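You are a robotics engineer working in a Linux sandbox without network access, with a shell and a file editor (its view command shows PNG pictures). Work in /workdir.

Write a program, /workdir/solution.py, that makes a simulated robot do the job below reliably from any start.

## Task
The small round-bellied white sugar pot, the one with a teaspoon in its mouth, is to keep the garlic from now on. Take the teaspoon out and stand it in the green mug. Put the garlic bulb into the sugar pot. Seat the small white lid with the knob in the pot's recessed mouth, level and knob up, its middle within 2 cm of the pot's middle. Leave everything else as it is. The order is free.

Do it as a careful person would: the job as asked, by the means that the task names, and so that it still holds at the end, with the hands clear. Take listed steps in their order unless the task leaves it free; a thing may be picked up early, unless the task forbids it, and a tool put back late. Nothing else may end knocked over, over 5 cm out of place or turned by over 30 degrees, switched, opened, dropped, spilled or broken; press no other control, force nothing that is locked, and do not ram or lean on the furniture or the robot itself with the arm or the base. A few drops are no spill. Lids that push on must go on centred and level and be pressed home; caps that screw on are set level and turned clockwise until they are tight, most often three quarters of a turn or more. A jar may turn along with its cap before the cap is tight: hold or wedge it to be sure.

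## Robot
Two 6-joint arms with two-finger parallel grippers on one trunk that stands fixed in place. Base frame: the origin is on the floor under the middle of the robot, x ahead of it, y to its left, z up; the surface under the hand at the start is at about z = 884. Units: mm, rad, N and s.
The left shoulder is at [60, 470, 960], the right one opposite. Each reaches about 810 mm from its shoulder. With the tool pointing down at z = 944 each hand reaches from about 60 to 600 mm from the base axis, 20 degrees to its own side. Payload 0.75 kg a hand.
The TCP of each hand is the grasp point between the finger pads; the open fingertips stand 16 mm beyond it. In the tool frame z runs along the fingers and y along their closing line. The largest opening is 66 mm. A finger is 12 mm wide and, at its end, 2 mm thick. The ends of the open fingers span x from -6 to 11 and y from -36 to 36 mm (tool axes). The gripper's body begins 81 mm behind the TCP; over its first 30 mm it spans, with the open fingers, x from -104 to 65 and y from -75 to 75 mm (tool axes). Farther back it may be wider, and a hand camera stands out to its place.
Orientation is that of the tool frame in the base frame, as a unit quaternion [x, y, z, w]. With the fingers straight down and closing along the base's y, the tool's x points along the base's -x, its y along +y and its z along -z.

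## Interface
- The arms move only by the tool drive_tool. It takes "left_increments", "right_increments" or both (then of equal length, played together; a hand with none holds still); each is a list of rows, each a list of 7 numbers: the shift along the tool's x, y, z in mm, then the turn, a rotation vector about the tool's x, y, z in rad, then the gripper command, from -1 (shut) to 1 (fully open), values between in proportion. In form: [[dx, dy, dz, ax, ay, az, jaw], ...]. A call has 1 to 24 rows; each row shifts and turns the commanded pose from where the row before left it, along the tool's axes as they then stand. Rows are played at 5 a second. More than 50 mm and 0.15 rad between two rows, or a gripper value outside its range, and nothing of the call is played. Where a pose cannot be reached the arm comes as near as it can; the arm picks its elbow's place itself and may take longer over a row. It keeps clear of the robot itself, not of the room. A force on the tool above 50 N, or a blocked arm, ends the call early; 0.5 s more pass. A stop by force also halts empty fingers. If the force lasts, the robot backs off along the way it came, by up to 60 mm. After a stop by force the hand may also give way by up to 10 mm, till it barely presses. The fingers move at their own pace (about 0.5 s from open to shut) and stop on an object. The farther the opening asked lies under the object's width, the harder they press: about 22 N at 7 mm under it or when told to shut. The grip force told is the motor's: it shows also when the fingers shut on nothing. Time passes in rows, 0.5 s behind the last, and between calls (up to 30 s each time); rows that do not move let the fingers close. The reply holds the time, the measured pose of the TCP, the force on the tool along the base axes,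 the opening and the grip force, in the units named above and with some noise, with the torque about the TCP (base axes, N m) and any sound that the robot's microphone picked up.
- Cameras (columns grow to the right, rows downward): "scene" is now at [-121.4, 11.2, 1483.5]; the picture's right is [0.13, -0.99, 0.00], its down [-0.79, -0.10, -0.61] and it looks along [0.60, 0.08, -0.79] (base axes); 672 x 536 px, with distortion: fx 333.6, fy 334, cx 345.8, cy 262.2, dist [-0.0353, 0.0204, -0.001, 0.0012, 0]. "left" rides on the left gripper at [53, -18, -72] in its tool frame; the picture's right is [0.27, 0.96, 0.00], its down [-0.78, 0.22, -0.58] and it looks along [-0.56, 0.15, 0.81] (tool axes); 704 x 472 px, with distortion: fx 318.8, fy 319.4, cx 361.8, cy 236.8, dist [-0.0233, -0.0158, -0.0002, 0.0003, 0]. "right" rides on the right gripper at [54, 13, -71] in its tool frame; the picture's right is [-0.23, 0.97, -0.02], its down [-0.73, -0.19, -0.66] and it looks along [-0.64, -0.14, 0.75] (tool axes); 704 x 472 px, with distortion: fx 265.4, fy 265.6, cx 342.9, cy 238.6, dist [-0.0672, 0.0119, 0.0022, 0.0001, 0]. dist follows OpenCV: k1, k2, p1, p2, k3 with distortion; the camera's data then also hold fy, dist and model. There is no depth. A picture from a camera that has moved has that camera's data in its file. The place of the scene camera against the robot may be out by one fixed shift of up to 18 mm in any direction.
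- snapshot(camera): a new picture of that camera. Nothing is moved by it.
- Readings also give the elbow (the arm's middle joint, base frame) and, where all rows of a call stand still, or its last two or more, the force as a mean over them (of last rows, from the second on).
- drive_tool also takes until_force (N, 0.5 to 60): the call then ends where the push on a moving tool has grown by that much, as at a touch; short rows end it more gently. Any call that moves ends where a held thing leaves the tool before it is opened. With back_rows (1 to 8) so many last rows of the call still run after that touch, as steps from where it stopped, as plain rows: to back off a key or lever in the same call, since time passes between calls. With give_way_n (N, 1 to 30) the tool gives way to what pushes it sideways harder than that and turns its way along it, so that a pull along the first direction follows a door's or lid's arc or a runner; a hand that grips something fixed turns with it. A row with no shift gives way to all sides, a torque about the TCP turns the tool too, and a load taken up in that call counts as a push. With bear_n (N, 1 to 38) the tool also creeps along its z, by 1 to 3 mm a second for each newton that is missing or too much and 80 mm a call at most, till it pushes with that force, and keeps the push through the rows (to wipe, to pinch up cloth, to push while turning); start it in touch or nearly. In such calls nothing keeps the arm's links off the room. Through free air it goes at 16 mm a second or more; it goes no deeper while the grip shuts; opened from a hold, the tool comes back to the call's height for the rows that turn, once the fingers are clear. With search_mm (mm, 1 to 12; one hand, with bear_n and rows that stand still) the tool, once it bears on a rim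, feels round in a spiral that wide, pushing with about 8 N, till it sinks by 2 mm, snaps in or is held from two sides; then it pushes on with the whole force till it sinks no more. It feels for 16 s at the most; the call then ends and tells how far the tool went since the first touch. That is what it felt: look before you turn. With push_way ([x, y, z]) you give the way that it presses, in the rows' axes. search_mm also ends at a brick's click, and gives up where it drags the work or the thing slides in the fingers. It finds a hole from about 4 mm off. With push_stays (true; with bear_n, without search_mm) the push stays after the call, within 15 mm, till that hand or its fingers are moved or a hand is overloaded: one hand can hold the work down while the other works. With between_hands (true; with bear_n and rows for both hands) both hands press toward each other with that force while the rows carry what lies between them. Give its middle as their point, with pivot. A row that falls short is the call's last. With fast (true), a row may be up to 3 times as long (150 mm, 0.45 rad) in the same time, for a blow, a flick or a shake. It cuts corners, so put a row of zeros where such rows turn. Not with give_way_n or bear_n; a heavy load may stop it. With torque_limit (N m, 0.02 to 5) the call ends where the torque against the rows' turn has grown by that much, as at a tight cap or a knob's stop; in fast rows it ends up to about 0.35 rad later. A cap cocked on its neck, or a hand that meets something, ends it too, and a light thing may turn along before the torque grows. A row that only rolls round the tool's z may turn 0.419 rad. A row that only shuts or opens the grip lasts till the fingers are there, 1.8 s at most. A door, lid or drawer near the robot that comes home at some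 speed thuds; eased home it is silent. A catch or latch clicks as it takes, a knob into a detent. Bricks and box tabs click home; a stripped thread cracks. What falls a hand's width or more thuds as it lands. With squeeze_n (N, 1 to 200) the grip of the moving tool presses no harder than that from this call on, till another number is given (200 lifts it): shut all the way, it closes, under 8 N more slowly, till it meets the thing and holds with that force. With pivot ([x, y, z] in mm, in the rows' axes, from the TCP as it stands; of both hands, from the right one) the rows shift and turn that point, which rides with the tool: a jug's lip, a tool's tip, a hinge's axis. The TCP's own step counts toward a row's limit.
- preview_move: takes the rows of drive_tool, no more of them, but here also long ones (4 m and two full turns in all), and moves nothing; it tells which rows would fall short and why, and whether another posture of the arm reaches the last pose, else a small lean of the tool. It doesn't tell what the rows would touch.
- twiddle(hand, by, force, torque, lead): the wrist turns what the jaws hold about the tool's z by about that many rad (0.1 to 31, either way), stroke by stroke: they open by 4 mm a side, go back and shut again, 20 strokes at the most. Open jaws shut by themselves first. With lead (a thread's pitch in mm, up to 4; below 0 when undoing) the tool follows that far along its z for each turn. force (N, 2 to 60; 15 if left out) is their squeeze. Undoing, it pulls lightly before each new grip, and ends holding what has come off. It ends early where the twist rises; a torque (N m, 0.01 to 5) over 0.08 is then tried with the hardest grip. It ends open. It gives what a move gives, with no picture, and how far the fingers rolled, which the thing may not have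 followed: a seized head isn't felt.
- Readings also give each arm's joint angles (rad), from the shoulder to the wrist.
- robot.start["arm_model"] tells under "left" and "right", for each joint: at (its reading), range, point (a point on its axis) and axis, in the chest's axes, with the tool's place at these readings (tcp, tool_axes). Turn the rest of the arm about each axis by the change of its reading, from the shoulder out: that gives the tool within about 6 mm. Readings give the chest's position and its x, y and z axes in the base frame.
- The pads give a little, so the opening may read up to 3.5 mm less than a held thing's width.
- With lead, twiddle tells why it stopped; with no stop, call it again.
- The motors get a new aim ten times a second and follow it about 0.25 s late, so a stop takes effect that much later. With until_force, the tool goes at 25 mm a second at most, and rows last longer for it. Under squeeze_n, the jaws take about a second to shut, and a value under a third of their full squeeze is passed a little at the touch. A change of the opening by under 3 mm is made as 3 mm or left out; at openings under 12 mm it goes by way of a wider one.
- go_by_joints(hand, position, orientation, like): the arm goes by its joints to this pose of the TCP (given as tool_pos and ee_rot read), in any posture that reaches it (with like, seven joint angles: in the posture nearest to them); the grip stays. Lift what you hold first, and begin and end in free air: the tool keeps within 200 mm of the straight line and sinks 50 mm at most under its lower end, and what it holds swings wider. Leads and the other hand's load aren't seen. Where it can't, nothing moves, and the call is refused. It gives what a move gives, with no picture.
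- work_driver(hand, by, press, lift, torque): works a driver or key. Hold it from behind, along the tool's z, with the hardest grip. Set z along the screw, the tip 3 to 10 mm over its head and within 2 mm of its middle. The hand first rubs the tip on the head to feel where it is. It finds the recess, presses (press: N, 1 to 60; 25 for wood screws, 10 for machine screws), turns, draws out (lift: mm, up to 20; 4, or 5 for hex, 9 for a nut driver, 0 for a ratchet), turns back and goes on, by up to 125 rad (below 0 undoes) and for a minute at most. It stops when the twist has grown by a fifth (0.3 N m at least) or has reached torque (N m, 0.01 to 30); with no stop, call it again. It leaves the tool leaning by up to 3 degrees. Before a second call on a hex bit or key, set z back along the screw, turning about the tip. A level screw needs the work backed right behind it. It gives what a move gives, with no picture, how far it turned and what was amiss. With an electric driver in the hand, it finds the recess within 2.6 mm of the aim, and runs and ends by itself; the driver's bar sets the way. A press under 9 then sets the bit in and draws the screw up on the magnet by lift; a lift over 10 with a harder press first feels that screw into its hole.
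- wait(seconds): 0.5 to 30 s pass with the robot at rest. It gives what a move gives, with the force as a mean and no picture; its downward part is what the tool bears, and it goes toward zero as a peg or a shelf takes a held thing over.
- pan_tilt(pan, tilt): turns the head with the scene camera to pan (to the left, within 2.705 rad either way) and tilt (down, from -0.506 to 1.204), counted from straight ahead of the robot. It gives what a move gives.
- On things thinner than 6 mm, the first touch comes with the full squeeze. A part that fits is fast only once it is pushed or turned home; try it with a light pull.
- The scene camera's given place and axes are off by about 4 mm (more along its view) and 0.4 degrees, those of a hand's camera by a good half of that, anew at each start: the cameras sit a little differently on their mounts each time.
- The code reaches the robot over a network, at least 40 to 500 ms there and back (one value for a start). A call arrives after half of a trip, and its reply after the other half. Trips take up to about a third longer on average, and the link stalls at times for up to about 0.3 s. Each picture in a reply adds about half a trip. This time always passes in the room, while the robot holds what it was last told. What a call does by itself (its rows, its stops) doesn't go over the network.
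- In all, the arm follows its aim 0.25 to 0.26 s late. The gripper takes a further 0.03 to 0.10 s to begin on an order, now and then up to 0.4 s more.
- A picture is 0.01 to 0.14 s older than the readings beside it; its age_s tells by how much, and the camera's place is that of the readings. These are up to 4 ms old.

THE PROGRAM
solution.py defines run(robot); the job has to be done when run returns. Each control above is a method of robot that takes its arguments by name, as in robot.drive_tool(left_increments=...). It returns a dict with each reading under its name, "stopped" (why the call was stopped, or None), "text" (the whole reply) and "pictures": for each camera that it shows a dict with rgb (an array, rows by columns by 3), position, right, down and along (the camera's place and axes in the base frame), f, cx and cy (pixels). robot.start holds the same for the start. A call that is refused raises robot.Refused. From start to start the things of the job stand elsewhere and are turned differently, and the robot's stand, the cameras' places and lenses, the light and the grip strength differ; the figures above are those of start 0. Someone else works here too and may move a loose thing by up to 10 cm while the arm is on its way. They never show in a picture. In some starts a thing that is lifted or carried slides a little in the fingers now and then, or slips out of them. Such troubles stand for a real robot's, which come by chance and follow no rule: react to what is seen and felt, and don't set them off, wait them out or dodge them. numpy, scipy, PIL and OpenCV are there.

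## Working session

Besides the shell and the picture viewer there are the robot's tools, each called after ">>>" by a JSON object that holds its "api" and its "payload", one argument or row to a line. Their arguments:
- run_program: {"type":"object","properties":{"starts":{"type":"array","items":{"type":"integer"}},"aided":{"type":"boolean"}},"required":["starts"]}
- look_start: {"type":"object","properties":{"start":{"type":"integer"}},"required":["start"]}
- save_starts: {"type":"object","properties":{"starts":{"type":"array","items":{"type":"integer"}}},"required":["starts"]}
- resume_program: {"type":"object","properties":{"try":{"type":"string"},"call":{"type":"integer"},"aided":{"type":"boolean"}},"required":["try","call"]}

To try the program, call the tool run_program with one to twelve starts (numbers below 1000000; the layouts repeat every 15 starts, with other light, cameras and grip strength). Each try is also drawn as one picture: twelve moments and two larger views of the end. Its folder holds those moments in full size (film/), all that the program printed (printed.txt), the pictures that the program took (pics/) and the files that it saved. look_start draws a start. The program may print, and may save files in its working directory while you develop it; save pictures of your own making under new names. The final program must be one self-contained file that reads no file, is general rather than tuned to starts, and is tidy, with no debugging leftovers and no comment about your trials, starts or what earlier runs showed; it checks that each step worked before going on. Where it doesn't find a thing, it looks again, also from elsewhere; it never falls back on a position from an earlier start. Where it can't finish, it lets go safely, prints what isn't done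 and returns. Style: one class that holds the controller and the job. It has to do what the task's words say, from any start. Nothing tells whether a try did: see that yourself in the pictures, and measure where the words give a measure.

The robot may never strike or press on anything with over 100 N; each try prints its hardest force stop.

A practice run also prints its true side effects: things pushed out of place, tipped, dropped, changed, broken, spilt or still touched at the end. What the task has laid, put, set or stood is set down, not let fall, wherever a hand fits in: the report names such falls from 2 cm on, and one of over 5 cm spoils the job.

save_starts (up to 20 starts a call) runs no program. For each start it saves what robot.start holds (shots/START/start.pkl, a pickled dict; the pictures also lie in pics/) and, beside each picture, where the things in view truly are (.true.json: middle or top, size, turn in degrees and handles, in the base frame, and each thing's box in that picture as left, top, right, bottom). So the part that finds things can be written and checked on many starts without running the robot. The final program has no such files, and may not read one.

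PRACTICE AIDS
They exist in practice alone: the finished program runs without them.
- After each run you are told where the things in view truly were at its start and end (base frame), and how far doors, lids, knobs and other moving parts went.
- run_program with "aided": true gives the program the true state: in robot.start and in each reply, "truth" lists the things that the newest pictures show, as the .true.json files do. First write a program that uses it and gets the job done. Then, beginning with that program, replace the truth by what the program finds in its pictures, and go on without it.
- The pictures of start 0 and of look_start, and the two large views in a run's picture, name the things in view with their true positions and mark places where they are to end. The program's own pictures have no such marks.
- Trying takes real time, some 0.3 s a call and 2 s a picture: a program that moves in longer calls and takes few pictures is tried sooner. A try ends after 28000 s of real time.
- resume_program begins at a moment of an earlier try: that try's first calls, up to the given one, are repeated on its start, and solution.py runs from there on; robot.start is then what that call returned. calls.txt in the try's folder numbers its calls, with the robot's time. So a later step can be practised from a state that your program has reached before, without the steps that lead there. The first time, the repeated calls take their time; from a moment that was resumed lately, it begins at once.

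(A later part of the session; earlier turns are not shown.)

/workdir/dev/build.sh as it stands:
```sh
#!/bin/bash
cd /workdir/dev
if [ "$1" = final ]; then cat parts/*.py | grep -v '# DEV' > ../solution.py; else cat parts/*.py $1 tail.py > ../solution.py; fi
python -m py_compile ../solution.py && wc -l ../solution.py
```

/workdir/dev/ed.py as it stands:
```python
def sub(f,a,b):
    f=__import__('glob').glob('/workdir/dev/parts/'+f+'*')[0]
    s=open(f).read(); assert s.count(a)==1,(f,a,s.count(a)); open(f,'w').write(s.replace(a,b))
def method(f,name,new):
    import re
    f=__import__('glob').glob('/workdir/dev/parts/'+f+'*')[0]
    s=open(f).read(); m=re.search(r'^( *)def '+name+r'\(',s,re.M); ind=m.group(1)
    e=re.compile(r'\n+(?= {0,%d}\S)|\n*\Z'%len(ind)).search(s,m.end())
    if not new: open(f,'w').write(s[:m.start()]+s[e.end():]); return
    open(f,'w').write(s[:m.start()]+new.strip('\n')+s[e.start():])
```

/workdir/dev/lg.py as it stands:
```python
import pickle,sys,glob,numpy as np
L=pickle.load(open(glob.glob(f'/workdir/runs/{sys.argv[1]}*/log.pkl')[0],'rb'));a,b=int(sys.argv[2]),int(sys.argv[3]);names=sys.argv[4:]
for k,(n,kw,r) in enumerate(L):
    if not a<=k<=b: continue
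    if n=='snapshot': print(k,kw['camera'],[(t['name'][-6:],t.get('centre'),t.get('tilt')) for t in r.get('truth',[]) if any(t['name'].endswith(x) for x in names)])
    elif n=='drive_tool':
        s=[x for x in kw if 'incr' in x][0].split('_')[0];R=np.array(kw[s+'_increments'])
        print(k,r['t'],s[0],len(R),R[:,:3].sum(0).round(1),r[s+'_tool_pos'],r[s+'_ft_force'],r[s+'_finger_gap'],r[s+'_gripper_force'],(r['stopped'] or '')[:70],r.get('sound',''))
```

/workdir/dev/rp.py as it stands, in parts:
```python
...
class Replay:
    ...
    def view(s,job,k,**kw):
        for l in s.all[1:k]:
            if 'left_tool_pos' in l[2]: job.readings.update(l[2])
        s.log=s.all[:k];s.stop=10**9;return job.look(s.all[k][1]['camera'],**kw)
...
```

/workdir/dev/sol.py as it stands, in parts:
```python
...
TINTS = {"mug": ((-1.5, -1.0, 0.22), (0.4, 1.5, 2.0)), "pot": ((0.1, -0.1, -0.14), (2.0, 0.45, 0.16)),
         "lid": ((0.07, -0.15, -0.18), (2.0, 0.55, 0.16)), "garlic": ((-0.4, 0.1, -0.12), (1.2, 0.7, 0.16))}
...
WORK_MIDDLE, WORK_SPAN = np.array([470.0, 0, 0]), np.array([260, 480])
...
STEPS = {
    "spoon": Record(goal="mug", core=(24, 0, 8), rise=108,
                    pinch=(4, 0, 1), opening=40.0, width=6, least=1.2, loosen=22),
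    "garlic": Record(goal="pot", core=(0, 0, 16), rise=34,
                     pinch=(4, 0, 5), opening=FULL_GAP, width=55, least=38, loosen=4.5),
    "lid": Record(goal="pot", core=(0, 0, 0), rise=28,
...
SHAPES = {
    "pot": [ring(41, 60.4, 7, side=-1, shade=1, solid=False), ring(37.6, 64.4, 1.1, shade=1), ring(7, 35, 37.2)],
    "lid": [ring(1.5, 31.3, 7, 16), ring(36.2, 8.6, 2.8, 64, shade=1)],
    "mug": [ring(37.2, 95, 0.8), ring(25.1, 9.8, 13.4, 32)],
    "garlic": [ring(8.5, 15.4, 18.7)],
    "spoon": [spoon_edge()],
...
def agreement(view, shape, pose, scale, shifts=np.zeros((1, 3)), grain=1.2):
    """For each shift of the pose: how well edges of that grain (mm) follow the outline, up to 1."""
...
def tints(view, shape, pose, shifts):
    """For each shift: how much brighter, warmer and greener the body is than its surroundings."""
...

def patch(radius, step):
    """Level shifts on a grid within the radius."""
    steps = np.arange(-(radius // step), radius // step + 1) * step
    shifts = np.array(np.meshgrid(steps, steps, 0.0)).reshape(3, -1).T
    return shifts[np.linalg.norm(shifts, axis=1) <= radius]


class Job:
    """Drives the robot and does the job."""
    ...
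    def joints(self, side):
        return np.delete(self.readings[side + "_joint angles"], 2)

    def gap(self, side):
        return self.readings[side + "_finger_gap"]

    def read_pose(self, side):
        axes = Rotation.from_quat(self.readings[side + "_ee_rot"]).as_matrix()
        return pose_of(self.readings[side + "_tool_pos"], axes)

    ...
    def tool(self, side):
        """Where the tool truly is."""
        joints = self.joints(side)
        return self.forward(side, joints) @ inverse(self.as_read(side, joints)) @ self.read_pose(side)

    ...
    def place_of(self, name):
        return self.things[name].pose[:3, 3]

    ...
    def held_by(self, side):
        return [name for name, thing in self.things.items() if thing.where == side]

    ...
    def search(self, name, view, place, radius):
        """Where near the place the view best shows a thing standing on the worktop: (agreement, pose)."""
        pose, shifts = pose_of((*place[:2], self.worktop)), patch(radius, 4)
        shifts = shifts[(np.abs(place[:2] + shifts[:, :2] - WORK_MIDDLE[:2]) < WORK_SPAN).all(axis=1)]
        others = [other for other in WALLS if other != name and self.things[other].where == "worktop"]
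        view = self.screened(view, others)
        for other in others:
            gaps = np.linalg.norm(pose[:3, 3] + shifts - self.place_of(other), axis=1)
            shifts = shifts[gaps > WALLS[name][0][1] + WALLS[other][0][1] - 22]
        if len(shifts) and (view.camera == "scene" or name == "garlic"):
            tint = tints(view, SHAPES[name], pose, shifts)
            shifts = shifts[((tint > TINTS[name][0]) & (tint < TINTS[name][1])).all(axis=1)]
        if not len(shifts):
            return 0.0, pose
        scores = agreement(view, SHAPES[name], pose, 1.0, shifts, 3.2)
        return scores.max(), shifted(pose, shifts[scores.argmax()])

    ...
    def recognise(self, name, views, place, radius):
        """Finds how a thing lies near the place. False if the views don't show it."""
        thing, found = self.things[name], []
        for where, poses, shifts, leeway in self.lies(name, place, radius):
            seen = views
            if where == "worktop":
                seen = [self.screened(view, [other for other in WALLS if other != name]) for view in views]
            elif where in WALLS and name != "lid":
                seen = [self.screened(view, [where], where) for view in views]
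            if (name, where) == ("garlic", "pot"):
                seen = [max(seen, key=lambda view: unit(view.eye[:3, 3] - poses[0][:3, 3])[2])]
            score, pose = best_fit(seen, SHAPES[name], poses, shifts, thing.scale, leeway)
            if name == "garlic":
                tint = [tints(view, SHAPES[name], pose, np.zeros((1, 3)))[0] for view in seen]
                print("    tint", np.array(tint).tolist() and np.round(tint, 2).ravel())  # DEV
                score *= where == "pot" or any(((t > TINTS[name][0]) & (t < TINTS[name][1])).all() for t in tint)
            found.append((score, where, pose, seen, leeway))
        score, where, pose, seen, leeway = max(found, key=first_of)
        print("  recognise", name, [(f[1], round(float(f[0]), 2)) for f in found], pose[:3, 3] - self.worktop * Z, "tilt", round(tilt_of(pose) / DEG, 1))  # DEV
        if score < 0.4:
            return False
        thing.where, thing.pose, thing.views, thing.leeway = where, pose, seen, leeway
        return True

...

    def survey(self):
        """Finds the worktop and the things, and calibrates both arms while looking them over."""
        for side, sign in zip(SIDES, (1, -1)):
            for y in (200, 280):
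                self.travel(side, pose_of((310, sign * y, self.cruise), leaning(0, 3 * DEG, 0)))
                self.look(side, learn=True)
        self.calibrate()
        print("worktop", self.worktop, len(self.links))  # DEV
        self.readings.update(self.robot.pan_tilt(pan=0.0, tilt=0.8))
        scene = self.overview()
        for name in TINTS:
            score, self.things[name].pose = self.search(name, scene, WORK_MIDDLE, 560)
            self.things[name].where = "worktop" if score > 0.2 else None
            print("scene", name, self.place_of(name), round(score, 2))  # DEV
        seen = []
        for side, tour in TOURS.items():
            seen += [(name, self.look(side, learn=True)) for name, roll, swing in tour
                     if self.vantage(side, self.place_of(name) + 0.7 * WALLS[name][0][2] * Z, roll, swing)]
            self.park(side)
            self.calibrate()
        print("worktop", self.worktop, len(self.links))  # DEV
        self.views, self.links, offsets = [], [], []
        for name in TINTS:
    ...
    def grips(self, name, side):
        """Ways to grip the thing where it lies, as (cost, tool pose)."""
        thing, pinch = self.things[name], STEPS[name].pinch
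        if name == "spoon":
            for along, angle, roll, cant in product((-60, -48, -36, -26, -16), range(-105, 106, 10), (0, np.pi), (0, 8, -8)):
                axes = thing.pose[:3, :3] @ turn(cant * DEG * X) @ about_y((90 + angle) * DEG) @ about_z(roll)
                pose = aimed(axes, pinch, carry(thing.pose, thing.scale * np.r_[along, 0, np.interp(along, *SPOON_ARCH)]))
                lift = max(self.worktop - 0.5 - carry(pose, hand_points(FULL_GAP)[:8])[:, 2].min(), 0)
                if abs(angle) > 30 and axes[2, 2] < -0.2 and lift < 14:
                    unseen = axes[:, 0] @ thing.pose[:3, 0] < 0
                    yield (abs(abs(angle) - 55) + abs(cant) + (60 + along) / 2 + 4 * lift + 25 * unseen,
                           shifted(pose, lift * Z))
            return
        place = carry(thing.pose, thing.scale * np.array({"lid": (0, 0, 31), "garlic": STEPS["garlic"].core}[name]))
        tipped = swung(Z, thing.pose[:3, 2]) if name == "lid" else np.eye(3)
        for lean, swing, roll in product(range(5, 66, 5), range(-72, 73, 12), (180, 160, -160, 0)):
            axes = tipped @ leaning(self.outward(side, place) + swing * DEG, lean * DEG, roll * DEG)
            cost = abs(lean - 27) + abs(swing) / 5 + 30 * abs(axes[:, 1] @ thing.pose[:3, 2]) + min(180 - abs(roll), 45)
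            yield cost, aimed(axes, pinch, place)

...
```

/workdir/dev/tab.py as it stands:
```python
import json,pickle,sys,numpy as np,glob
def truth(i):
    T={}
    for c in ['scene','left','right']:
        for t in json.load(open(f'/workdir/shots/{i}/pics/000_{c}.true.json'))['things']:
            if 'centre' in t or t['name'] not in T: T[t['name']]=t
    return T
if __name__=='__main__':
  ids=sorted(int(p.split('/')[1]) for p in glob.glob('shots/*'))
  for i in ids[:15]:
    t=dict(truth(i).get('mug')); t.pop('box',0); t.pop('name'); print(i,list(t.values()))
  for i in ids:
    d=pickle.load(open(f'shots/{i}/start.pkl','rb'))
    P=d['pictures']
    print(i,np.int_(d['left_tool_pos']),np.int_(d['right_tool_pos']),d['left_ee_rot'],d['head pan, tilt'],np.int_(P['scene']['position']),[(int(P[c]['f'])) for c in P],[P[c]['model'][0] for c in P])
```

View /workdir/dev/m0.png

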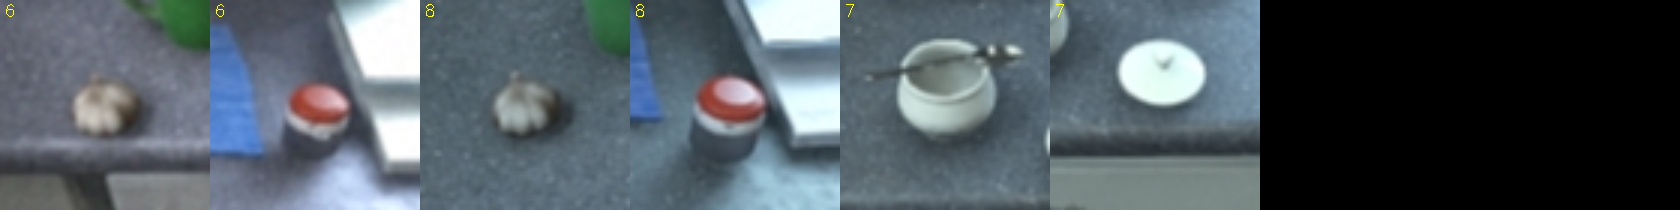

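```bash
cd /workdir/dev; python - <<'E'
from ed import *
sub('50','''        if len(shifts) and (view.camera == "scene" or name == "garlic"):
            tint = tints(view, SHAPES[name], pose, shifts)
            shifts = shifts[((tint > TINTS[name][0]) & (tint < TINTS[name][1])).all(axis=1)]
        if not len(shifts):
            return 0.0, pose
        scores = agreement(view, SHAPES[name], pose, 1.0, shifts, 3.2)
''','''        likeness = np.ones(len(shifts))
        if len(shifts) and (view.camera == "scene" or name == "garlic"):
            likeness = colour_likeness(view, name, pose, shifts)
        shifts, likeness = shifts[likeness > 0], likeness[likeness > 0]
        if not len(shifts):
            return 0.0, pose
        scores = likeness * agreement(view, SHAPES[name], pose, 1.0, shifts, 3.2)
''')
sub('20','''def patch(radius, step):''','''def colour_likeness(view, name, pose, shifts=np.zeros((1, 3))):
    """For each shift: 1 if the body has the thing's usual tint, 0 if it is beyond its bounds."""
    least, most = np.array(TINTS[name])
    oddness = np.abs((2 * tints(view, SHAPES[name], pose, shifts) - least - most) / (most - least))
    return (oddness.max(axis=1) < 1) * (1 - 0.4 * oddness[:, 1:].max(axis=1) ** 3)


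def patch(radius, step):''')
sub('50','''                tint = [tints(view, SHAPES[name], pose, np.zeros((1, 3)))[0] for view in seen]
                print("    tint", np.array(tint).tolist() and np.round(tint, 2).ravel())  # DEV
                score *= where == "pot" or any(((t > TINTS[name][0]) & (t < TINTS[name][1])).all() for t in tint)
''','''                print("    tint", round(score, 2), np.ravel([tints(view, SHAPES[name], pose, np.zeros((1, 3)))[0] for view in seen]))  # DEV
                score *= where == "pot" or max(colour_likeness(view, name, pose)[0] for view in seen)
''')
sub('50','''        for name in TINTS:
            score, self.things[name].pose = self.search(name, scene, WORK_MIDDLE, 560)
            self.things[name].where = "worktop" if score > 0.2 else None
            print("scene", name, self.place_of(name), round(score, 2))  # DEV
''','''        # The pot's mouth and the lid look alike, so each gets the first pick once.
        orders = ("mug", "pot", "lid", "garlic"), ("mug", "lid", "pot", "garlic")
        self.spot(scene, max(orders, key=lambda names: self.spot(scene, names[:3])))
''')
sub('50','''    def survey(self):''','''    def spot(self, scene, names):
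        """Places the things roughly, one after the other, and tells how well that explains the scene."""
        total = 0
        for name in names:
            self.things[name].where = None
        for name in names:
            score, self.things[name].pose = self.search(name, scene, WORK_MIDDLE, 560)
            self.things[name].where = "worktop" if score > 0.2 else None
            print("scene", name, self.place_of(name), round(score, 2))  # DEV
            total += score
        return total

    def survey(self):''')
sub('00','pinch=(4, 0, 1), opening=40.0,','pinch=(4, 0, 4), opening=40.0,')
sub('60','product((-60, -48, -36, -26, -16), range','product((-58, -54, -46, -36, -26, -16), range')
sub('60','(60 + along) / 2 + 4 * lift','max(3 * (-50 - along), (46 + along) / 2) + 4 * lift')
sub('60','and lift < 14:','and lift < 11:')
E
python sc_t.py | cut -c1-150; python plan_t.py | cut -d'|' -f1 | tr '\n' ';'
cat > x3.py <<'E'


def true_of(j, name):
    key = {'lid': 'sugar bowl lid', 'garlic': 'garlic bulb', 'spoon': 'teaspoon'}[name]
    for l in j.robot.log[::-1]:
        for t in l[2].get('truth', []):
            if t['name'] == key and 'centre' in t: return np.array(t['centre']) - j.worktop * Z, t.get('tilt'), t.get('yaw')

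DROPS = {'spoon': 2, 'garlic': 0, 'lid': 2}
RNG = np.random.default_rng()
_drive, _pick, _find = Job.drive, Job.pick_up, Job.find
def drive(self, side, commands, gaps=None):
    held = self.held_by(side)
    if gaps is None and held and DROPS[held[0]] > 0 and len(commands) > 8:
        DROPS[held[0]] -= 1
        k = int(RNG.uniform(0, 0.85) * (len(commands) - 4)); arm = self.arms[side]
        _drive(self, side, commands[:k + 3] + commands[k + 2:k + 3] * 3, [0] * k + [min(self.gap(side) + 9, 66)] * 2 + [0] * 4)
        arm.command, arm.aim = self.read_pose(side), self.joints(side)
        arm.command = commands[k + 2]; arm.bias, arm.heading = np.zeros(6), np.zeros(6)
        print('DROP', held[0], k, len(commands), (self.tool(side) @ self.things[held[0]].hold)[:3, 3] - self.worktop * Z, 'pot', self.place_of('pot')[:2], 'gap', self.gap(side))
        raise RuntimeError('let go')
    _drive(self, side, commands, gaps)
def find(self, name):
    try: _find(self, name)
    finally:
        if name in STEPS: print('truth', true_of(self, name), 'call', len(self.robot.log) - 1)
Job.drive, Job.find = drive, find
E
./build.sh x3.py
```

```text
016_start6 mug 0.76/0.23 | pot 0.55/0.29 | lid 0.66/0.46 | garlic 0.71/0.47
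016_start5 mug 0.75/0.00 | pot 0.58/0.27 | lid 0.79/0.49 | garlic 0.73/0.51
016_start3 mug 0.64/0.06 | pot 0.59/0.35 | lid 0.77/0.50 | garlic 0.75/0.52
016_start14 mug 0.57/0.20 | pot 0.57/0.40 @[ 426 -252] | lid 0.80/0.46 | garlic 0.70/0.47
016_start13 mug 0.70/0.13 | pot 0.56/0.25 | lid 0.62/0.48 @[ 618 -360] | garlic 0.65/0.50 @[ 606 -344]
016_start12 mug 0.65/0.22 | pot 0.57/0.31 | lid 0.54/0.35 @[ 614 -304] | garlic 0.57/0.32
016_start11 mug 0.74/0.14 | pot 0.58/0.47 @[ 330 -148] | lid 0.81/0.48 | garlic 0.68/0.50 @[ 538 -468]
016_start10 mug 0.63/0.12 | pot 0.55/0.41 @[ 462 -112] | lid 0.79/0.50 | garlic 0.78/0.46
015_start4 mug 0.65/0.19 | pot 0.56/0.38 @[ 562 -232] | lid 0.74/0.44 | garlic 0.68/0.49 @[ 514 -372]
015_start0 mug 0.77/0.21 | pot 0.61/0.47 @[ 330 -168] | lid 0.80/0.51 | garlic 0.83/0.51
014_start9 mug 0.70/0.00 | pot 0.60/0.42 @[ 446 -188] | lid 0.79/0.50 | garlic 0.75/0.55 @[ 666 -348]
014_start8 mug 0.62/0.00 | pot 0.60/0.42 @[ 334 -144] | lid 0.81/0.46 | garlic 0.66/0.47 @[ 622 -448]
014_start7 mug 0.72/0.19 | pot 0.56/0.50 @[390 -60] | [0.46 0.22 0.04] | [0.27 0.15 0.  ] | lid 0.81/0.49 | garlic 0.79/0.51
014_start1 mug 0.70/0.00 | pot 0.58/0.35 | lid 0.84/0.47 | garlic 0.64/0.47 @[ 642 -384]
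013_start2 mug 0.64/0.15 | pot 0.55/0.27 | lid 0.72/0.41 | garlic 0.62/0.39
0 spoon l 35>35 z70 q6 134>2 ;1 spoon l 35>35 z70 q6 149>1 ;2 spoon l 36>75 z78 q6 109>89 ;3 spoon l 35>41 z73 q6 143>8 ;4 spoon l 35>35 z70 q6 118>-1 ;5 spoon l 25>45 z70 q6 114>19 ;6 spoon l 36>35 z70 q6 123>93 ;7 spoon l 35>35 z70 q6 113>94 ;8 spoon l 35>41 z73 q6 131>-0 ;9 spoon l 35>35 z70 q6 123>8 ;10 spoon l 35>35 z70 q6 115>3 ;11 spoon l 35>35 z70 q6 115>118 ;12 spoon l 35>41 z73 q6 140>11 ;13 spoon l 35>35 z70 q6 129>6 ;14 spoon l 35>48 z76 q6 116>0 ;1410 ../solution.py
```

>>> {"api": "run_program", "payload": {
  "starts": [15,17,20,21,23,26],
  "aided": true
}}

```text
start 15: the program ran to its end; ended at 556 s after 298 calls; force stops 0; side effects: none; picture: runs/017_start15/film.png
truly, at the start (base frame, mm): teaspoon middle [390.0, 27.0, 953.0], turned -73.0 degrees; mug top [482.0, 154.0, 891.0], turned 84.0 degrees; garlic bulb middle [349.0, 197.0, 909.0], turned -63.0 degrees; sugar bowl middle [390.0, 26.0, 916.0], turned -73.0 degrees; sugar bowl lid middle [360.0, -178.0, 902.0], turned 7.0 degrees; mug middle [484.0, 171.0, 930.0], turned 84.0 degrees; dial middle [532.0, -191.0, 931.0], turned to 0.0 degrees (shut 0.0, open 355.0); kitchen timer middle [532.0, -191.0, 901.0], turned -123.0 degrees
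truly, at the end (base frame, mm): teaspoon middle [494.0, 142.0, 950.0], turned 131.0 degrees; mug top [482.0, 154.0, 891.0], turned 84.0 degrees; garlic bulb middle [390.0, 26.0, 917.0], turned -70.0 degrees; sugar bowl middle [390.0, 26.0, 916.0], turned -73.0 degrees; sugar bowl lid middle [390.0, 24.0, 959.0], turned 23.0 degrees; kitchen scale tare button middle [597.0, -399.0, 907.0], slid to -0.0 (shut 0.0, open 1.0); left hot plate heat dial middle [626.0, 521.0, 926.0], turned to 210.0 degrees (shut 210.0, open 0.0); mug middle [484.0, 171.0, 930.0], turned 84.0 degrees; dial middle [532.0, -191.0, 931.0], turned to 0.0 degrees (shut 0.0, open 355.0); right hot plate heat dial middle [638.0, 297.0, 926.0], turned to 210.0 degrees (shut 210.0, open 0.0); kitchen timer middle [532.0, -191.0, 901.0], turned -123.0 degrees
truly, parts that move: dial turns from 0 (shut) to 355 (open) degrees: 0 at the start, 0 to 0 on the way, 0 at the end; right hot plate heat dial turns from 210 (shut) to 0 (open) degrees: 210 at the start, 210 to 210 on the way, 210 at the end; left hot plate heat dial turns from 210 (shut) to 0 (open) degrees: 210 at the start, 210 to 210 on the way, 210 at the end; kitchen scale tare button slides from 0 (shut) to 1 (open) mm: -0 at the start, -0 to -0 on the way, -0 at the end; left unit top drawer slides from 0 (shut) to 371 (open) mm: 0 at the start, 0 to 0 on the way, 0 at the end
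cpu 61

start 17: the program ran to its end; ended at 510 s after 282 calls; force stops 0; side effects: none; picture: runs/017_start17/film.png
truly, at the start (base frame, mm): teaspoon middle [483.0, -42.0, 997.0], turned -102.0 degrees; mug top [605.0, 85.0, 932.0], turned 59.0 degrees; garlic bulb middle [500.0, 75.0, 951.0], turned 117.0 degrees; sugar bowl middle [483.0, -42.0, 958.0], turned -102.0 degrees; sugar bowl lid middle [529.0, -262.0, 943.0], turned -57.0 degrees
truly, at the end (base frame, mm): teaspoon middle [594.0, 84.0, 988.0], turned 13.0 degrees; mug top [605.0, 85.0, 932.0], turned 59.0 degrees; garlic bulb middle [485.0, -43.0, 959.0], turned 108.0 degrees; sugar bowl middle [483.0, -42.0, 958.0], turned -102.0 degrees; sugar bowl lid middle [483.0, -42.0, 1003.0], turned -45.0 degrees; kitchen scale tare button middle [619.0, -583.0, 949.0], slid to -0.0 (shut 0.0, open 2.0)
truly, parts that move: dial turns from 0 (shut) to 355 (open) degrees: 0 at the start, 0 to 0 on the way, 0 at the end; kitchen scale tare button slides from 0 (shut) to 2 (open) mm: -0 at the start, -0 to -0 on the way, -0 at the end; right hot plate heat dial turns from 210 (shut) to 0 (open) degrees: 210 at the start, 210 to 210 on the way, 210 at the end; left hot plate heat dial turns from 210 (shut) to 0 (open) degrees: 210 at the start, 210 to 210 on the way, 210 at the end; left unit top drawer slides from 0 (shut) to 389 (open) mm: 0 at the start, 0 to 0 on the way, 0 at the end
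cpu 59

start 20: the program ran to its end; ended at 298 s after 135 calls; force stops 0; side effects: teaspoon was dropped, not set down; picture: runs/017_start20/film.png
truly, at the start (base frame, mm): teaspoon middle [477.0, 46.0, 978.0], turned -95.0 degrees; garlic bulb middle [419.0, 273.0, 933.0], turned -64.0 degrees; sugar bowl middle [477.0, 46.0, 940.0], turned -95.0 degrees; sugar bowl lid middle [530.0, -229.0, 926.0], turned -63.0 degrees; mug middle [519.0, 182.0, 955.0], turned -22.0 degrees; kitchen scale tare button middle [658.0, -408.0, 932.0], slid to -0.0 (shut 0.0, open 2.0)
truly, at the end (base frame, mm): teaspoon middle [467.0, 113.0, 915.0], turned -147.0 degrees; mug top [503.0, 188.0, 915.0], turned -22.0 degrees; garlic bulb middle [419.0, 273.0, 933.0], turned -64.0 degrees; sugar bowl middle [477.0, 46.0, 940.0], turned -95.0 degrees; sugar bowl lid middle [530.0, -229.0, 926.0], turned -63.0 degrees; mug middle [519.0, 182.0, 955.0], turned -22.0 degrees; kitchen scale tare button middle [658.0, -408.0, 932.0], slid to -0.0 (shut 0.0, open 2.0)
truly, parts that move: kitchen scale tare button slides from 0 (shut) to 2 (open) mm: -0 at the start, -0 to -0 on the way, -0 at the end; dial turns from 0 (shut) to 355 (open) degrees: 0 at the start, 0 to 0 on the way, 0 at the end; right hot plate heat dial turns from 210 (shut) to 0 (open) degrees: 210 at the start, 210 to 210 on the way, 210 at the end; left hot plate heat dial turns from 210 (shut) to 0 (open) degrees: 210 at the start, 210 to 210 on the way, 210 at the end; left unit top drawer slides from 0 (shut) to 380 (open) mm: 0 at the start, 0 to 0 on the way, 0 at the end
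cpu 73

start 21: the program ran to its end; ended at 255 s after 109 calls; force stops 0; side effects: teaspoon is still touched; picture: runs/017_start21/film.png
truly, at the start (base frame, mm): teaspoon middle [436.0, -30.0, 955.0], turned -85.0 degrees; garlic bulb middle [347.0, 216.0, 911.0], turned 177.0 degrees; sugar bowl middle [436.0, -30.0, 918.0], turned -85.0 degrees; sugar bowl lid middle [429.0, -313.0, 904.0], turned 149.0 degrees; mug middle [458.0, 167.0, 932.0], turned 95.0 degrees; dial middle [627.0, -240.0, 933.0], turned to 0.0 degrees (shut 0.0, open 355.0)
truly, at the end (base frame, mm): teaspoon middle [239.0, -475.0, 1150.0], turned -180.0 degrees; mug top [460.0, 150.0, 893.0], turned 95.0 degrees; garlic bulb middle [347.0, 216.0, 911.0], turned 177.0 degrees; sugar bowl middle [436.0, -30.0, 918.0], turned -85.0 degrees; sugar bowl lid middle [429.0, -313.0, 904.0], turned 149.0 degrees; kitchen scale tare button middle [596.0, -465.0, 910.0], slid to -0.0 (shut 0.0, open 1.0); mug middle [458.0, 167.0, 932.0], turned 95.0 degrees; left hot plate heat dial middle [668.0, 454.0, 928.0], turned to 210.0 degrees (shut 210.0, open 0.0); hot plate plug middle [653.0, 711.0, 1062.0], turned 0.0 degrees
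truly, parts that move: dial turns from 0 (shut) to 355 (open) degrees: 0 at the start, 0 to 0 on the way, 0 at the end; right hot plate heat dial turns from 210 (shut) to 0 (open) degrees: 210 at the start, 210 to 210 on the way, 210 at the end; left hot plate heat dial turns from 210 (shut) to 0 (open) degrees: 210 at the start, 210 to 210 on the way, 210 at the end; kitchen scale tare button slides from 0 (shut) to 1 (open) mm: -0 at the start, -0 to -0 on the way, -0 at the end; left unit top drawer slides from 0 (shut) to 371 (open) mm: 0 at the start, 0 to 0 on the way, 0 at the end
cpu 55

start 23: the program ran to its end; ended at 502 s after 225 calls; force stops 0; side effects: none; picture: runs/017_start23/film.png
truly, at the start (base frame, mm): teaspoon middle [424.0, -20.0, 965.0], turned -79.0 degrees; garlic bulb middle [433.0, 195.0, 921.0], turned -171.0 degrees; sugar bowl middle [424.0, -20.0, 927.0], turned -79.0 degrees; sugar bowl lid middle [377.0, -165.0, 913.0], turned 151.0 degrees; mug middle [560.0, 126.0, 942.0], turned 13.0 degrees; dial middle [578.0, -228.0, 942.0], turned to 0.0 degrees (shut 0.0, open 355.0); kitchen timer middle [578.0, -228.0, 912.0], turned -44.0 degrees
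truly, at the end (base frame, mm): teaspoon middle [550.0, 109.0, 960.0], turned 161.0 degrees; mug top [543.0, 122.0, 902.0], turned 13.0 degrees; garlic bulb middle [424.0, -18.0, 928.0], turned 173.0 degrees; sugar bowl middle [425.0, -20.0, 927.0], turned -79.0 degrees; sugar bowl lid middle [377.0, -148.0, 913.0], turned 149.0 degrees; kitchen scale tare button middle [599.0, -447.0, 919.0], slid to -0.0 (shut 0.0, open 1.0); hot plate plug middle [619.0, 723.0, 1071.0], turned 3.0 degrees; left hot plate heat dial middle [644.0, 467.0, 938.0], turned to 210.0 degrees (shut 210.0, open 0.0); dial middle [578.0, -228.0, 942.0], turned to 0.0 degrees (shut 0.0, open 355.0); kitchen timer middle [578.0, -228.0, 912.0], turned -44.0 degrees
truly, parts that move: dial turns from 0 (shut) to 355 (open) degrees: 0 at the start, 0 to 0 on the way, 0 at the end; right hot plate heat dial turns from 210 (shut) to 0 (open) degrees: 210 at the start, 210 to 210 on the way, 210 at the end; left hot plate heat dial turns from 210 (shut) to 0 (open) degrees: 210 at the start, 210 to 210 on the way, 210 at the end; kitchen scale tare button slides from 0 (shut) to 1 (open) mm: -0 at the start, -0 to -0 on the way, -0 at the end; left unit top drawer slides from 0 (shut) to 371 (open) mm: 0 at the start, 0 to 0 on the way, 0 at the end
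cpu 62

start 26: the program ran to its end; ended at 508 s after 273 calls; force stops 0; side effects: none; picture: runs/017_start26/film.png
truly, at the start (base frame, mm): teaspoon middle [375.0, -7.0, 962.0], turned -91.0 degrees; mug top [452.0, 275.0, 900.0], turned 120.0 degrees; garlic bulb middle [430.0, 121.0, 918.0], turned -174.0 degrees; sugar bowl middle [375.0, -7.0, 925.0], turned -91.0 degrees; sugar bowl lid middle [361.0, -165.0, 910.0], turned 125.0 degrees; mug middle [443.0, 291.0, 939.0], turned 120.0 degrees; dial middle [521.0, -221.0, 940.0], turned to 0.0 degrees (shut 0.0, open 355.0); kitchen timer middle [521.0, -221.0, 910.0], turned -79.0 degrees; right hot plate heat dial middle [655.0, 230.0, 935.0], turned to 210.0 degrees (shut 210.0, open 0.0)
truly, at the end (base frame, mm): teaspoon middle [452.0, 284.0, 956.0], turned -88.0 degrees; garlic bulb middle [373.0, -6.0, 926.0], turned 178.0 degrees; sugar bowl middle [375.0, -6.0, 925.0], turned -90.0 degrees; sugar bowl lid middle [375.0, -7.0, 969.0], turned 159.0 degrees; kitchen scale tare button middle [503.0, -455.0, 916.0], slid to -0.0 (shut 0.0, open 1.0); mug middle [443.0, 291.0, 939.0], turned 120.0 degrees; dial middle [521.0, -221.0, 940.0], turned to 0.0 degrees (shut 0.0, open 355.0); kitchen timer middle [521.0, -221.0, 910.0], turned -79.0 degrees; kitchen scale middle [629.0, -404.0, 920.0], turned -96.0 degrees; left unit top drawer middle [417.0, -550.0, 753.0], slid to 0.0 (shut 0.0, open 373.0); left hot plate heat dial middle [679.0, 455.0, 935.0], turned to 210.0 degrees (shut 210.0, open 0.0)
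truly, parts that move: dial turns from 0 (shut) to 355 (open) degrees: 0 at the start, 0 to 0 on the way, 0 at the end; right hot plate heat dial turns from 210 (shut) to 0 (open) degrees: 210 at the start, 210 to 210 on the way, 210 at the end; kitchen scale tare button slides from 0 (shut) to 1 (open) mm: -0 at the start, -0 to -0 on the way, -0 at the end; left hot plate heat dial turns from 210 (shut) to 0 (open) degrees: 210 at the start, 210 to 210 on the way, 210 at the end; left unit top drawer slides from 0 (shut) to 373 (open) mm: 0 at the start, 0 to 0 on the way, 0 at the end
cpu 68
```

```bash
cd /workdir; python dev/sm.py 017 | uniq -c | cut -c6-170 | grep -v 'let go'
```

```text
 1 ## 017_start15
 1    recognise spoon [worktop 0.09 pot 0.32 rim 0.69] [384.86  26.36  61.06] tilt 1.8
 1    DROP spoon 5 25 [395.56  32.16 114.32] pot [385.22  25.95] gap 0.0
 1    recognise spoon [worktop 0.23 pot 0.37 rim 0.75] [388.23  26.81  60.35] tilt 1.9
 1    truth array[394.    28.    68.57] 2 -93.0 call 80
 1    DROP spoon 0 23 [388.42  29.45  91.15] pot [385.23  25.88] gap 0.0
 1    recognise spoon [worktop 0.23 pot 0.41 rim 0.7] [387.4   31.66  61.28] tilt 8.2
 1    truth array[394.    32.    68.57] 8 -93.0 call 106
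 1    hold 0.63 [ 1.49 -0.59  3.93  0.62  3.34 -0.94] 6.0
 1    hold 0.71 [-0.87 -0.48 -4.09  0.76 -4.37  0.95] 6.0
 1    hold 0.62 [-1.09 -0.59 -1.32  3.97  0.61  0.64] 6.0
 1    recognise spoon [worktop 0.19 mug 0.63] [481.13 144.36  74.13] tilt 121.6
 1    recognise garlic [worktop -0.0 worktop -0.0 pot 0.54] [385.36  27.33  10.41] tilt 0.0
 1    Starting over with the lid: the right arm stopped: stopped in row 7 right hand: the held thing left the tool; the commanded pose is now the measured o
 1    lead lid [ 360.55 -155.    914.43]
 1    recognise lid [worktop 0.83] [ 361.01 -149.78   -0.01] tilt 0.0
 1    truth array[ 366.   -150.     17.57] 0 11.0 call 210
 1    Starting over with the lid: the right arm stopped: stopped in row 3 right hand: the held thing left the tool; the commanded pose is now the measured o
 1    lead lid [ 362.33 -155.84  914.43]
 1    recognise lid [worktop 0.83] [ 360.56 -150.24   -0.01] tilt 0.0
 1    truth array[ 366.   -150.     17.57] 0 13.0 call 237
 1    DROP lid 5 18 [369.75 -74.06  48.03] pot [384.97  25.27] gap 0.0
 1    lead lid [ 365.75 -114.06  914.43]
 1    recognise lid [worktop 0.83] [ 364.24 -110.15   -0.01] tilt 0.0
 1    truth array[ 369.   -110.     17.57] 0 16.0 call 266
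 1    recognise lid [worktop -0.02 pot 0.81] [385.12  24.77  57.59] tilt 0.6
 1    Done.
 1    low {'mug': 0.65, 'pot': 0.4, 'lid': 0.78, 'garlic': 0.56, 'spoon': 0.58}
 1    end [('c bulb', [0, 0, 33], 0), ('wl lid', [0, -2, 75], 2)] spoon 66.0 t 555.9
 1 ## 017_start17
 1    recognise spoon [worktop 0.11 pot 0.33 rim 0.64] [479.99 -40.06  64.36] tilt 4.1
 1    DROP spoon 0 26 [475.   -36.68 152.15] pot [480.4 -39.7] gap 0.0
 1    recognise spoon [worktop 0.27 pot 0.26 rim 0.69] [479.56 -38.42  64.42] tilt 5.0
 1    truth array[483.   -42.    72.36] 6 -103.0 call 77
 1    DROP spoon 16 25 [583.98  90.72 208.88] pot [480.32 -39.56] gap 0.0
 1    recognise spoon [worktop 0.56 mug 0.2] [537.78 123.96  -0.19] tilt 3.2
 1    truth array[541.   122.     7.36] 5 -76.0 call 101
 1    recognise spoon [worktop 0.11 mug 0.49] [598.08  88.47  69.34] tilt 130.8
 1    recognise garlic [worktop -0.0 worktop -0.0 pot 0.68] [482.58 -39.75   9.79] tilt 0.0
 1    measure lid right [ 556.27 -211.26  924.65] [28.91 47.34] 0.84
 1    measure lid right [ 560.3  -204.28  924.68] [4.04 6.99] 0.89
 1    DROP lid 0 18 [ 547.59 -183.25   11.31] pot [480.53 -39.71] gap 18.7
 1    lead lid [ 546.45 -150.1   954.64]
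 1    recognise lid [worktop 0.85] [ 552.64 -146.95   -0.01] tilt 0.0
 1    truth array[ 555.   -150.     18.36] 0 -58.0 call 219
 1    DROP lid 3 14 [ 523.26 -105.91   82.69] pot [480.53 -39.71] gap 0.0
 1    lead lid [ 539.26 -137.91  954.64]
 1    recognise lid [worktop 0.85 pot 0.7] [ 547.26 -135.11   -0.  ] tilt 0.0
 1    truth array[ 549.   -138.     18.36] 0 -56.0 call 242
 1    recognise lid [worktop -0.03 pot 0.8] [480.83 -39.43  60.17] tilt 2.3
 1    Done.
 1    low {'mug': 0.61, 'pot': 0.46, 'lid': 0.78, 'garlic': 0.55, 'spoon': 0.5}
 1    end [('c bulb', [2, -1, 35], 0), ('wl lid', [0, 0, 79], 2)] spoon 64.0 t 510.1
 1 ## 017_start20
 1    recognise spoon [worktop 0.07 pot 0.36 rim 0.61] [478.72  50.05  63.74] tilt 3.5
 1    DROP spoon 2 23 [475.95  61.64 101.53] pot [479.55  49.38] gap 0.0
 1    recognise spoon [worktop 0.2 pot 0.26 rim 0.65] [476.43  53.21  62.17] tilt 2.2
 1    truth array[474.    51.    70.27] 2 -99.0 call 75
 1    Starting over with the spoon: the fingers missed the spoon
 1    recognise spoon [worktop 0.26 pot 0.22 rim 0.71] [471.33  57.84  62.48] tilt 2.5
 1    truth array[469.    55.    70.27] 11 -105.0 call 99
 1    DROP spoon 8 20 [488.65 127.58 140.92] pot [479.47  49.3 ] gap 0.0
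 1    recognise spoon [worktop 0.59 pot 0.13 rim 0.29 mug 0.22] [469.67 115.17  -0.53] tilt 5.0
 1    truth array[467.   113.     7.27] 18 -147.0 call 124
 9    Starting over with the spoon: no grip reaches the spoon
 1    Giving up: the spoon would not go into the mug
 1    Not done: the spoon is not in the mug; the garlic is not in the pot; the lid is not in the pot
 1    low {'mug': 0.68, 'pot': 0.53, 'lid': 0.79, 'garlic': 0.58, 'spoon': 0.5}
 1    end [('c bulb', [-58, 227, 25], 0), ('wl lid', [53, -275, 18], 0)] spoon 7.0 t 293.0
 1 ## 017_start21
 1    recognise spoon [worktop 0.1 pot 0.35 rim 0.61] [439.49 -24.82  61.9 ] tilt 4.0
 1    DROP spoon 3 23 [435.66  -2.79 111.93] pot [440.29 -24.75] gap 0.0
 1    recognise spoon [worktop 0.24 pot 0.58 rim 0.5] [440.92   5.79  50.57] tilt 45.5
 1    truth array[437.    -5.    55.17] 45 -102.0 call 76
 1    DROP spoon 3 10 [441.11   5.49  98.07] pot [440.4  -24.78] gap 0.0
 1    recognise spoon [worktop 0.2 pot 0.49 rim 0.34] [440.77   4.38  48.58] tilt 49.7
 1    truth array[439.    -6.    55.17] 45 -96.0 call 98
 1    Starting over with the spoon: the right arm has no straight way to [ 446.   39. 1045.]
 9    Starting over with the spoon: there is no room to lay the spoon down
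 1    Giving up: the spoon would not go into the mug
 1    Could not clear the hands: there is no room to lay the spoon down
 1    Not done: the spoon is not in the mug; the garlic is not in the pot; the lid is not in the pot
 1    low {'mug': 0.71, 'pot': 0.58, 'lid': 0.79, 'garlic': 0.67, 'spoon': 0.57}
 1    end [('c bulb', [-89, 246, 25], 0), ('wl lid', [-7, -283, 18], 0)] spoon 264.0 t 255.2
 1 ## 017_start23
 1    recognise spoon [worktop 0.08 pot 0.29 rim 0.63] [416.96 -18.8   61.92] tilt 3.2
 1    DROP spoon 2 24 [426.96 -13.78 108.3 ] pot [417.67 -18.66] gap 0.0
 1    recognise spoon [worktop 0.26 pot 0.37 rim 0.65] [418.33 -20.06  60.32] tilt 0.6
 1    truth array[425.  -21.   68.7] 1 -82.0 call 76
 1    DROP spoon 5 23 [438.87   0.4  119.22] pot [417.75 -18.67] gap 0.0
 1    recognise spoon [worktop 0.21 pot 0.25 rim 0.64] [426.53  -9.34  59.95] tilt 7.5
 1    truth array[434.  -11.   67.7] 7 -110.0 call 102
 1    recognise spoon [worktop 0.1 mug 0.68] [547.94 106.89  61.77] tilt 60.5
 1    recognise garlic [worktop -0.0 worktop -0.0 pot 0.61] [419.13 -19.82  11.65] tilt 0.0
 1    DROP lid 5 16 [393.61 -94.15  85.06] pot [418.   -19.08] gap 0.0
 1    lead lid [ 381.61 -134.15  926.3 ]
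 1    recognise lid [worktop 0.83] [ 381.86 -129.5    -0.02] tilt 0.0
 1    truth array[ 388.  -131.    16.7] 0 148.0 call 198
 1    DROP lid 4 13 [455.76 -89.51  73.16] pot [418.   -19.08] gap 0.0
 1    lead lid [ 431.76 -121.51  926.3 ]
 1    recognise lid [worktop 0.28 pot 0.7] [418.07 -18.88  54.43] tilt 2.1
 1    truth array[ 377.  -148.    16.7] 0 149.0 call 222
 1    Done.
 1    low {'mug': 0.65, 'pot': 0.51, 'lid': 0.79, 'garlic': 0.64, 'spoon': 0.54}
 1    end [('c bulb', [-1, 2, 32], 0), ('wl lid', [-48, -128, 17], 0)] spoon 64.0 t 502.1
 1 ## 017_start26
 1    recognise spoon [worktop 0.08 pot 0.29 rim 0.65] [370.22  -6.73  62.05] tilt 1.8
 1    DROP spoon 10 20 [434.31 174.52 118.76] pot [370.73  -6.96] gap 0.0
 1    recognise spoon [worktop 0.26 mug 0.23] [366.33 153.32  -0.17] tilt 1.7
 1    lead spoon [356.31 102.52 901.73]
 1    recognise spoon [worktop 0.58 pot 0.17 rim 0.31] [360.14 143.65  -0.48] tilt 4.7
 1    truth array[365.   143.     6.27] 18 -82.0 call 85
 1    DROP spoon 2 18 [385.18 161.37  41.7 ] pot [370.73  -6.96] gap 0.0
 1    recognise spoon [worktop 0.6 mug 0.2] [363.05 144.94  -2.1 ] tilt 7.2
 1    truth array[369.   146.     6.27] 13 -84.0 call 115
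 1    hold 0.54 [ 0.37 -2.3  -4.56 -2.84 -2.66  0.92] 6.1
 1    recognise spoon [worktop 0.15 mug 0.59] [446.23 289.14  58.91] tilt 57.3
 1    recognise garlic [worktop -0.0 worktop -0.0 pot 0.58] [369.72  -0.56  13.75] tilt 0.0
 1    DROP lid 5 17 [362.19 -91.92  73.59] pot [370.55  -7.04] gap 0.0
 1    lead lid [ 358.19 -127.92  923.73]
 1    recognise lid [worktop 0.83] [ 358.05 -125.52   -0.01] tilt 0.0
 1    truth array[ 363.   -126.     16.27] 0 129.0 call 213
 1    DROP lid 7 14 [367.5  -39.05  81.97] pot [370.55  -7.04] gap 0.0
 1    lead lid [363.5  -95.05 923.73]
 1    recognise lid [worktop 0.87 pot 0.63] [361.55 -93.1    0.01] tilt 0.0
 1    truth array[366.   -93.    16.27] 0 147.0 call 239
 1    recognise lid [worktop -0.01 pot 0.81] [371.01  -6.7   58.1 ] tilt 1.1
 1    Done.
 1    low {'mug': 0.66, 'pot': 0.38, 'lid': 0.78, 'garlic': 0.56, 'spoon': 0.51}
 1    end [('c bulb', [-2, 0, 33], 0), ('wl lid', [0, -1, 76], 2)] spoon 63.0 t 508.0
```

```bash
cd /workdir; sed -n '/DROP/,$p' runs/017_start21/out.txt | grep -v check | head -26 | cut -c1-170; python dev/lg.py 017_start21 98 109 spoon | cut -c1-130; echo; sed -n '/DROP/,/missed/p' runs/017_start20/out.txt | grep -v check | head -14| cut -c1-170;python dev/lg.py 017_start20 80 88 spoon | cut -c1-130; python dev/lg.py 017_start23 205 222 lid | grep -E 'scene|right' | cut -c1-130
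```

```text
DROP spoon 3 23 [435.66  -2.79 111.93] pot [440.29 -24.75] gap 0.0
Starting over with the spoon: let go
== spoon 130.4
[69 scene] [72 right] [74 right] [76 right]   measure pot right [440.75 -25.01 885.85] [ 0.46 -0.26] 0.84
  measure pot right [440.54 -25.01 885.86] [ 0.21 -0.23] 0.8
  measure pot right [440.35 -24.73 885.86] [-0.01  0.04] 0.79
  recognise spoon [('worktop', 0.24), ('pot', 0.58), ('rim', 0.5)] [440.92   5.79  50.57] tilt 45.5
truth (array([437.  ,  -5.  ,  55.17]), 45, -102.0) call 76
  grip right lean 31 [ 50.21  40.72  49.68   7.78  62.98 -32.34]
[78 right]   measure spoon right [440.42   4.8  936.4 ] [-0.5  -0.99] 0.73
[81 right]   measure spoon right [442.55   4.62 935.63] [ 1.5  -1.36] 0.68
  settled 1 [ 0.12 -0.85  0.07]
  gap 5.3
DROP spoon 3 10 [441.11   5.49  98.07] pot [440.4  -24.78] gap 0.0
Starting over with the spoon: let go
== spoon 188.8
[92 scene] [94 left] [96 left] [98 left]   measure pot left [440.16 -24.64 885.87] [-0.24  0.14] 0.79
  measure pot left [440.29 -24.4  885.84] [-0.11  0.42] 0.8
  measure pot left [440.7  -24.58 885.81] [0.26 0.1 ] 0.7
  recognise spoon [('worktop', 0.2), ('pot', 0.49), ('rim', 0.34)] [440.77   4.38  48.58] tilt 49.7
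truth (array([439.  ,  -6.  ,  55.17]), 45, -96.0) call 98
  grip right lean 43 [ 42.7   44.05  48.63  35.31  68.25 -56.97]
[101 right]   measure spoon right [441.99   4.86 934.41] [1.22 0.48] 0.72
[104 right]   measure spoon right [439.71   9.39 935.19] [-1.65  4.28] 0.69
  settled 2 [-0.06 -0.4   0.76]
  gap 4.9
98 left [('aspoon', [439.0, -6.0, 941.0], 45)]
99 234.4 l 14 [  94.   383.3 -155.5] [297.3, 467.0, 1159.3] [10.1, -2.1, 6.5] 66.1 0.0  
100 239.0 r 19 [-384.2  192.6  318.7] [438.0, -10.0, 1005.6] [-17.9, -16.8, -4.6] 65.7 0.0  
101 right [('aspoon', [439.0, -6.0, 941.0], 45)]
102 241.8 r 5 [0. 0. 0.] [438.5, -8.9, 1005.2] [-19.4, -16.3, -5.1] 39.9 0.1  
103 243.4 r 4 [ -4.6 -11.6  29.3] [446.1, 11.3, 983.6] [-18.6, -17.9, -3.5] 39.9 0.1  
104 right [('aspoon', [439.0, -6.0, 941.0], 45)]
105 245.5 r 4 [-8.7  1.5 23.9] [441.7, 33.4, 971.8] [-17.6, -18.0, -2.8] 39.9 0.1  
106 246.5 r 1 [5.5 0.3 5. ] [442.2, 34.4, 968.4] [4.7, 4.1, 6.5] 39.9 0.0  
107 247.6 r 1 [2.5 1.  0.9] [441.6, 33.4, 965.2] [-4.5, -5.0, 1.1] 39.9 0.1  
108 249.9 r 6 [0. 0. 0.] [441.1, 32.9, 962.7] [8.2, 6.3, 5.1] 4.9 32.4  
109 255.2 r 20 [ 364.3 -168.5 -396.3] [289.8, -478.4, 1155.0] [11.4, 1.2, 7.9] 4.9 32.8  

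DROP spoon 2 23 [475.95  61.64 101.53] pot [479.55  49.38] gap 0.0
Starting over with the spoon: let go
== spoon 126.4
[69 scene] [71 left] [73 left] [75 left]   measure pot left [479.44  49.51 907.76] [-0.11  0.13] 0.65
  measure pot left [479.74  49.4  907.75] [0.22 0.  ] 0.65
  measure pot left [479.37  48.83 907.78] [-0.16 -0.61] 0.56
  recognise spoon [('worktop', 0.2), ('pot', 0.26), ('rim', 0.65)] [476.43  53.21  62.17] tilt 2.2
truth (array([474.  ,  51.  ,  70.27]), 2, -99.0) call 75
  grip left lean 26 [ 32.71  35.5   57.89  23.05  78.51 112.93]
[77 left]   measure spoon left [476.34  53.57 969.9 ] [-0.09  0.36] 0.52
[80 left]   measure spoon left [476.11  53.38 969.99] [-0.21 -0.02] 0.5
  settled 4 [-0.24  0.74 -0.37]
Starting over with the spoon: the fingers missed the spoon
DROP spoon 8 20 [488.65 127.58 140.92] pot [479.47  49.3 ] gap 0.0
80 left [('aspoon', [474.0, 51.0, 978.0], 2)]
81 177.1 l 3 [ 5.7  2.9 22.9] [480.6, 107.2, 975.9] [2.3, -0.6, 6.7] 40.2 0.1  
82 178.0 l 1 [-2.4 -1.4  4.1] [482.0, 106.8, 970.3] [3.1, -0.2, 5.1] 40.2 0.0  
83 179.0 l 1 [-1.1  0.5  0. ] [481.3, 107.7, 967.9] [4.2, -1.4, 5.0] 40.2 0.1  
84 180.0 l 1 [ 2.1 -1.8 -3.5] [481.4, 107.7, 967.9] [-18.5, 12.5, -2.9] 40.2 0.0  
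85 180.9 l 1 [ 0.6 -0.6 -1.5] [482.5, 106.9, 970.3] [-9.4, 7.4, -0.3] 40.2 0.1  
86 183.1 l 6 [0. 0. 0.] [483.0, 106.8, 970.6] [-20.3, 12.2, -0.6] 0.0 29.8  
87 186.1 l 4 [0. 0. 0.] [482.5, 107.0, 970.6] [9.4, -6.4, 3.4] 12.5 0.0  
88 187.3 l 2 [ 13.1   2.  -31.1] [482.9, 107.0, 983.2] [-1.4, 1.6, -8.7] 12.5 0.0  
214 scene [('wl lid', [436.0, -119.0, 913.0], 0)]
215 scene [('wl lid', [436.0, -119.0, 913.0], 0)]
218 right [('wl lid', [436.0, -119.0, 913.0], 0)]
220 right [('wl lid', [377.0, -148.0, 913.0], 0)]
222 right [('wl lid', [377.0, -148.0, 913.0], 0)]
```

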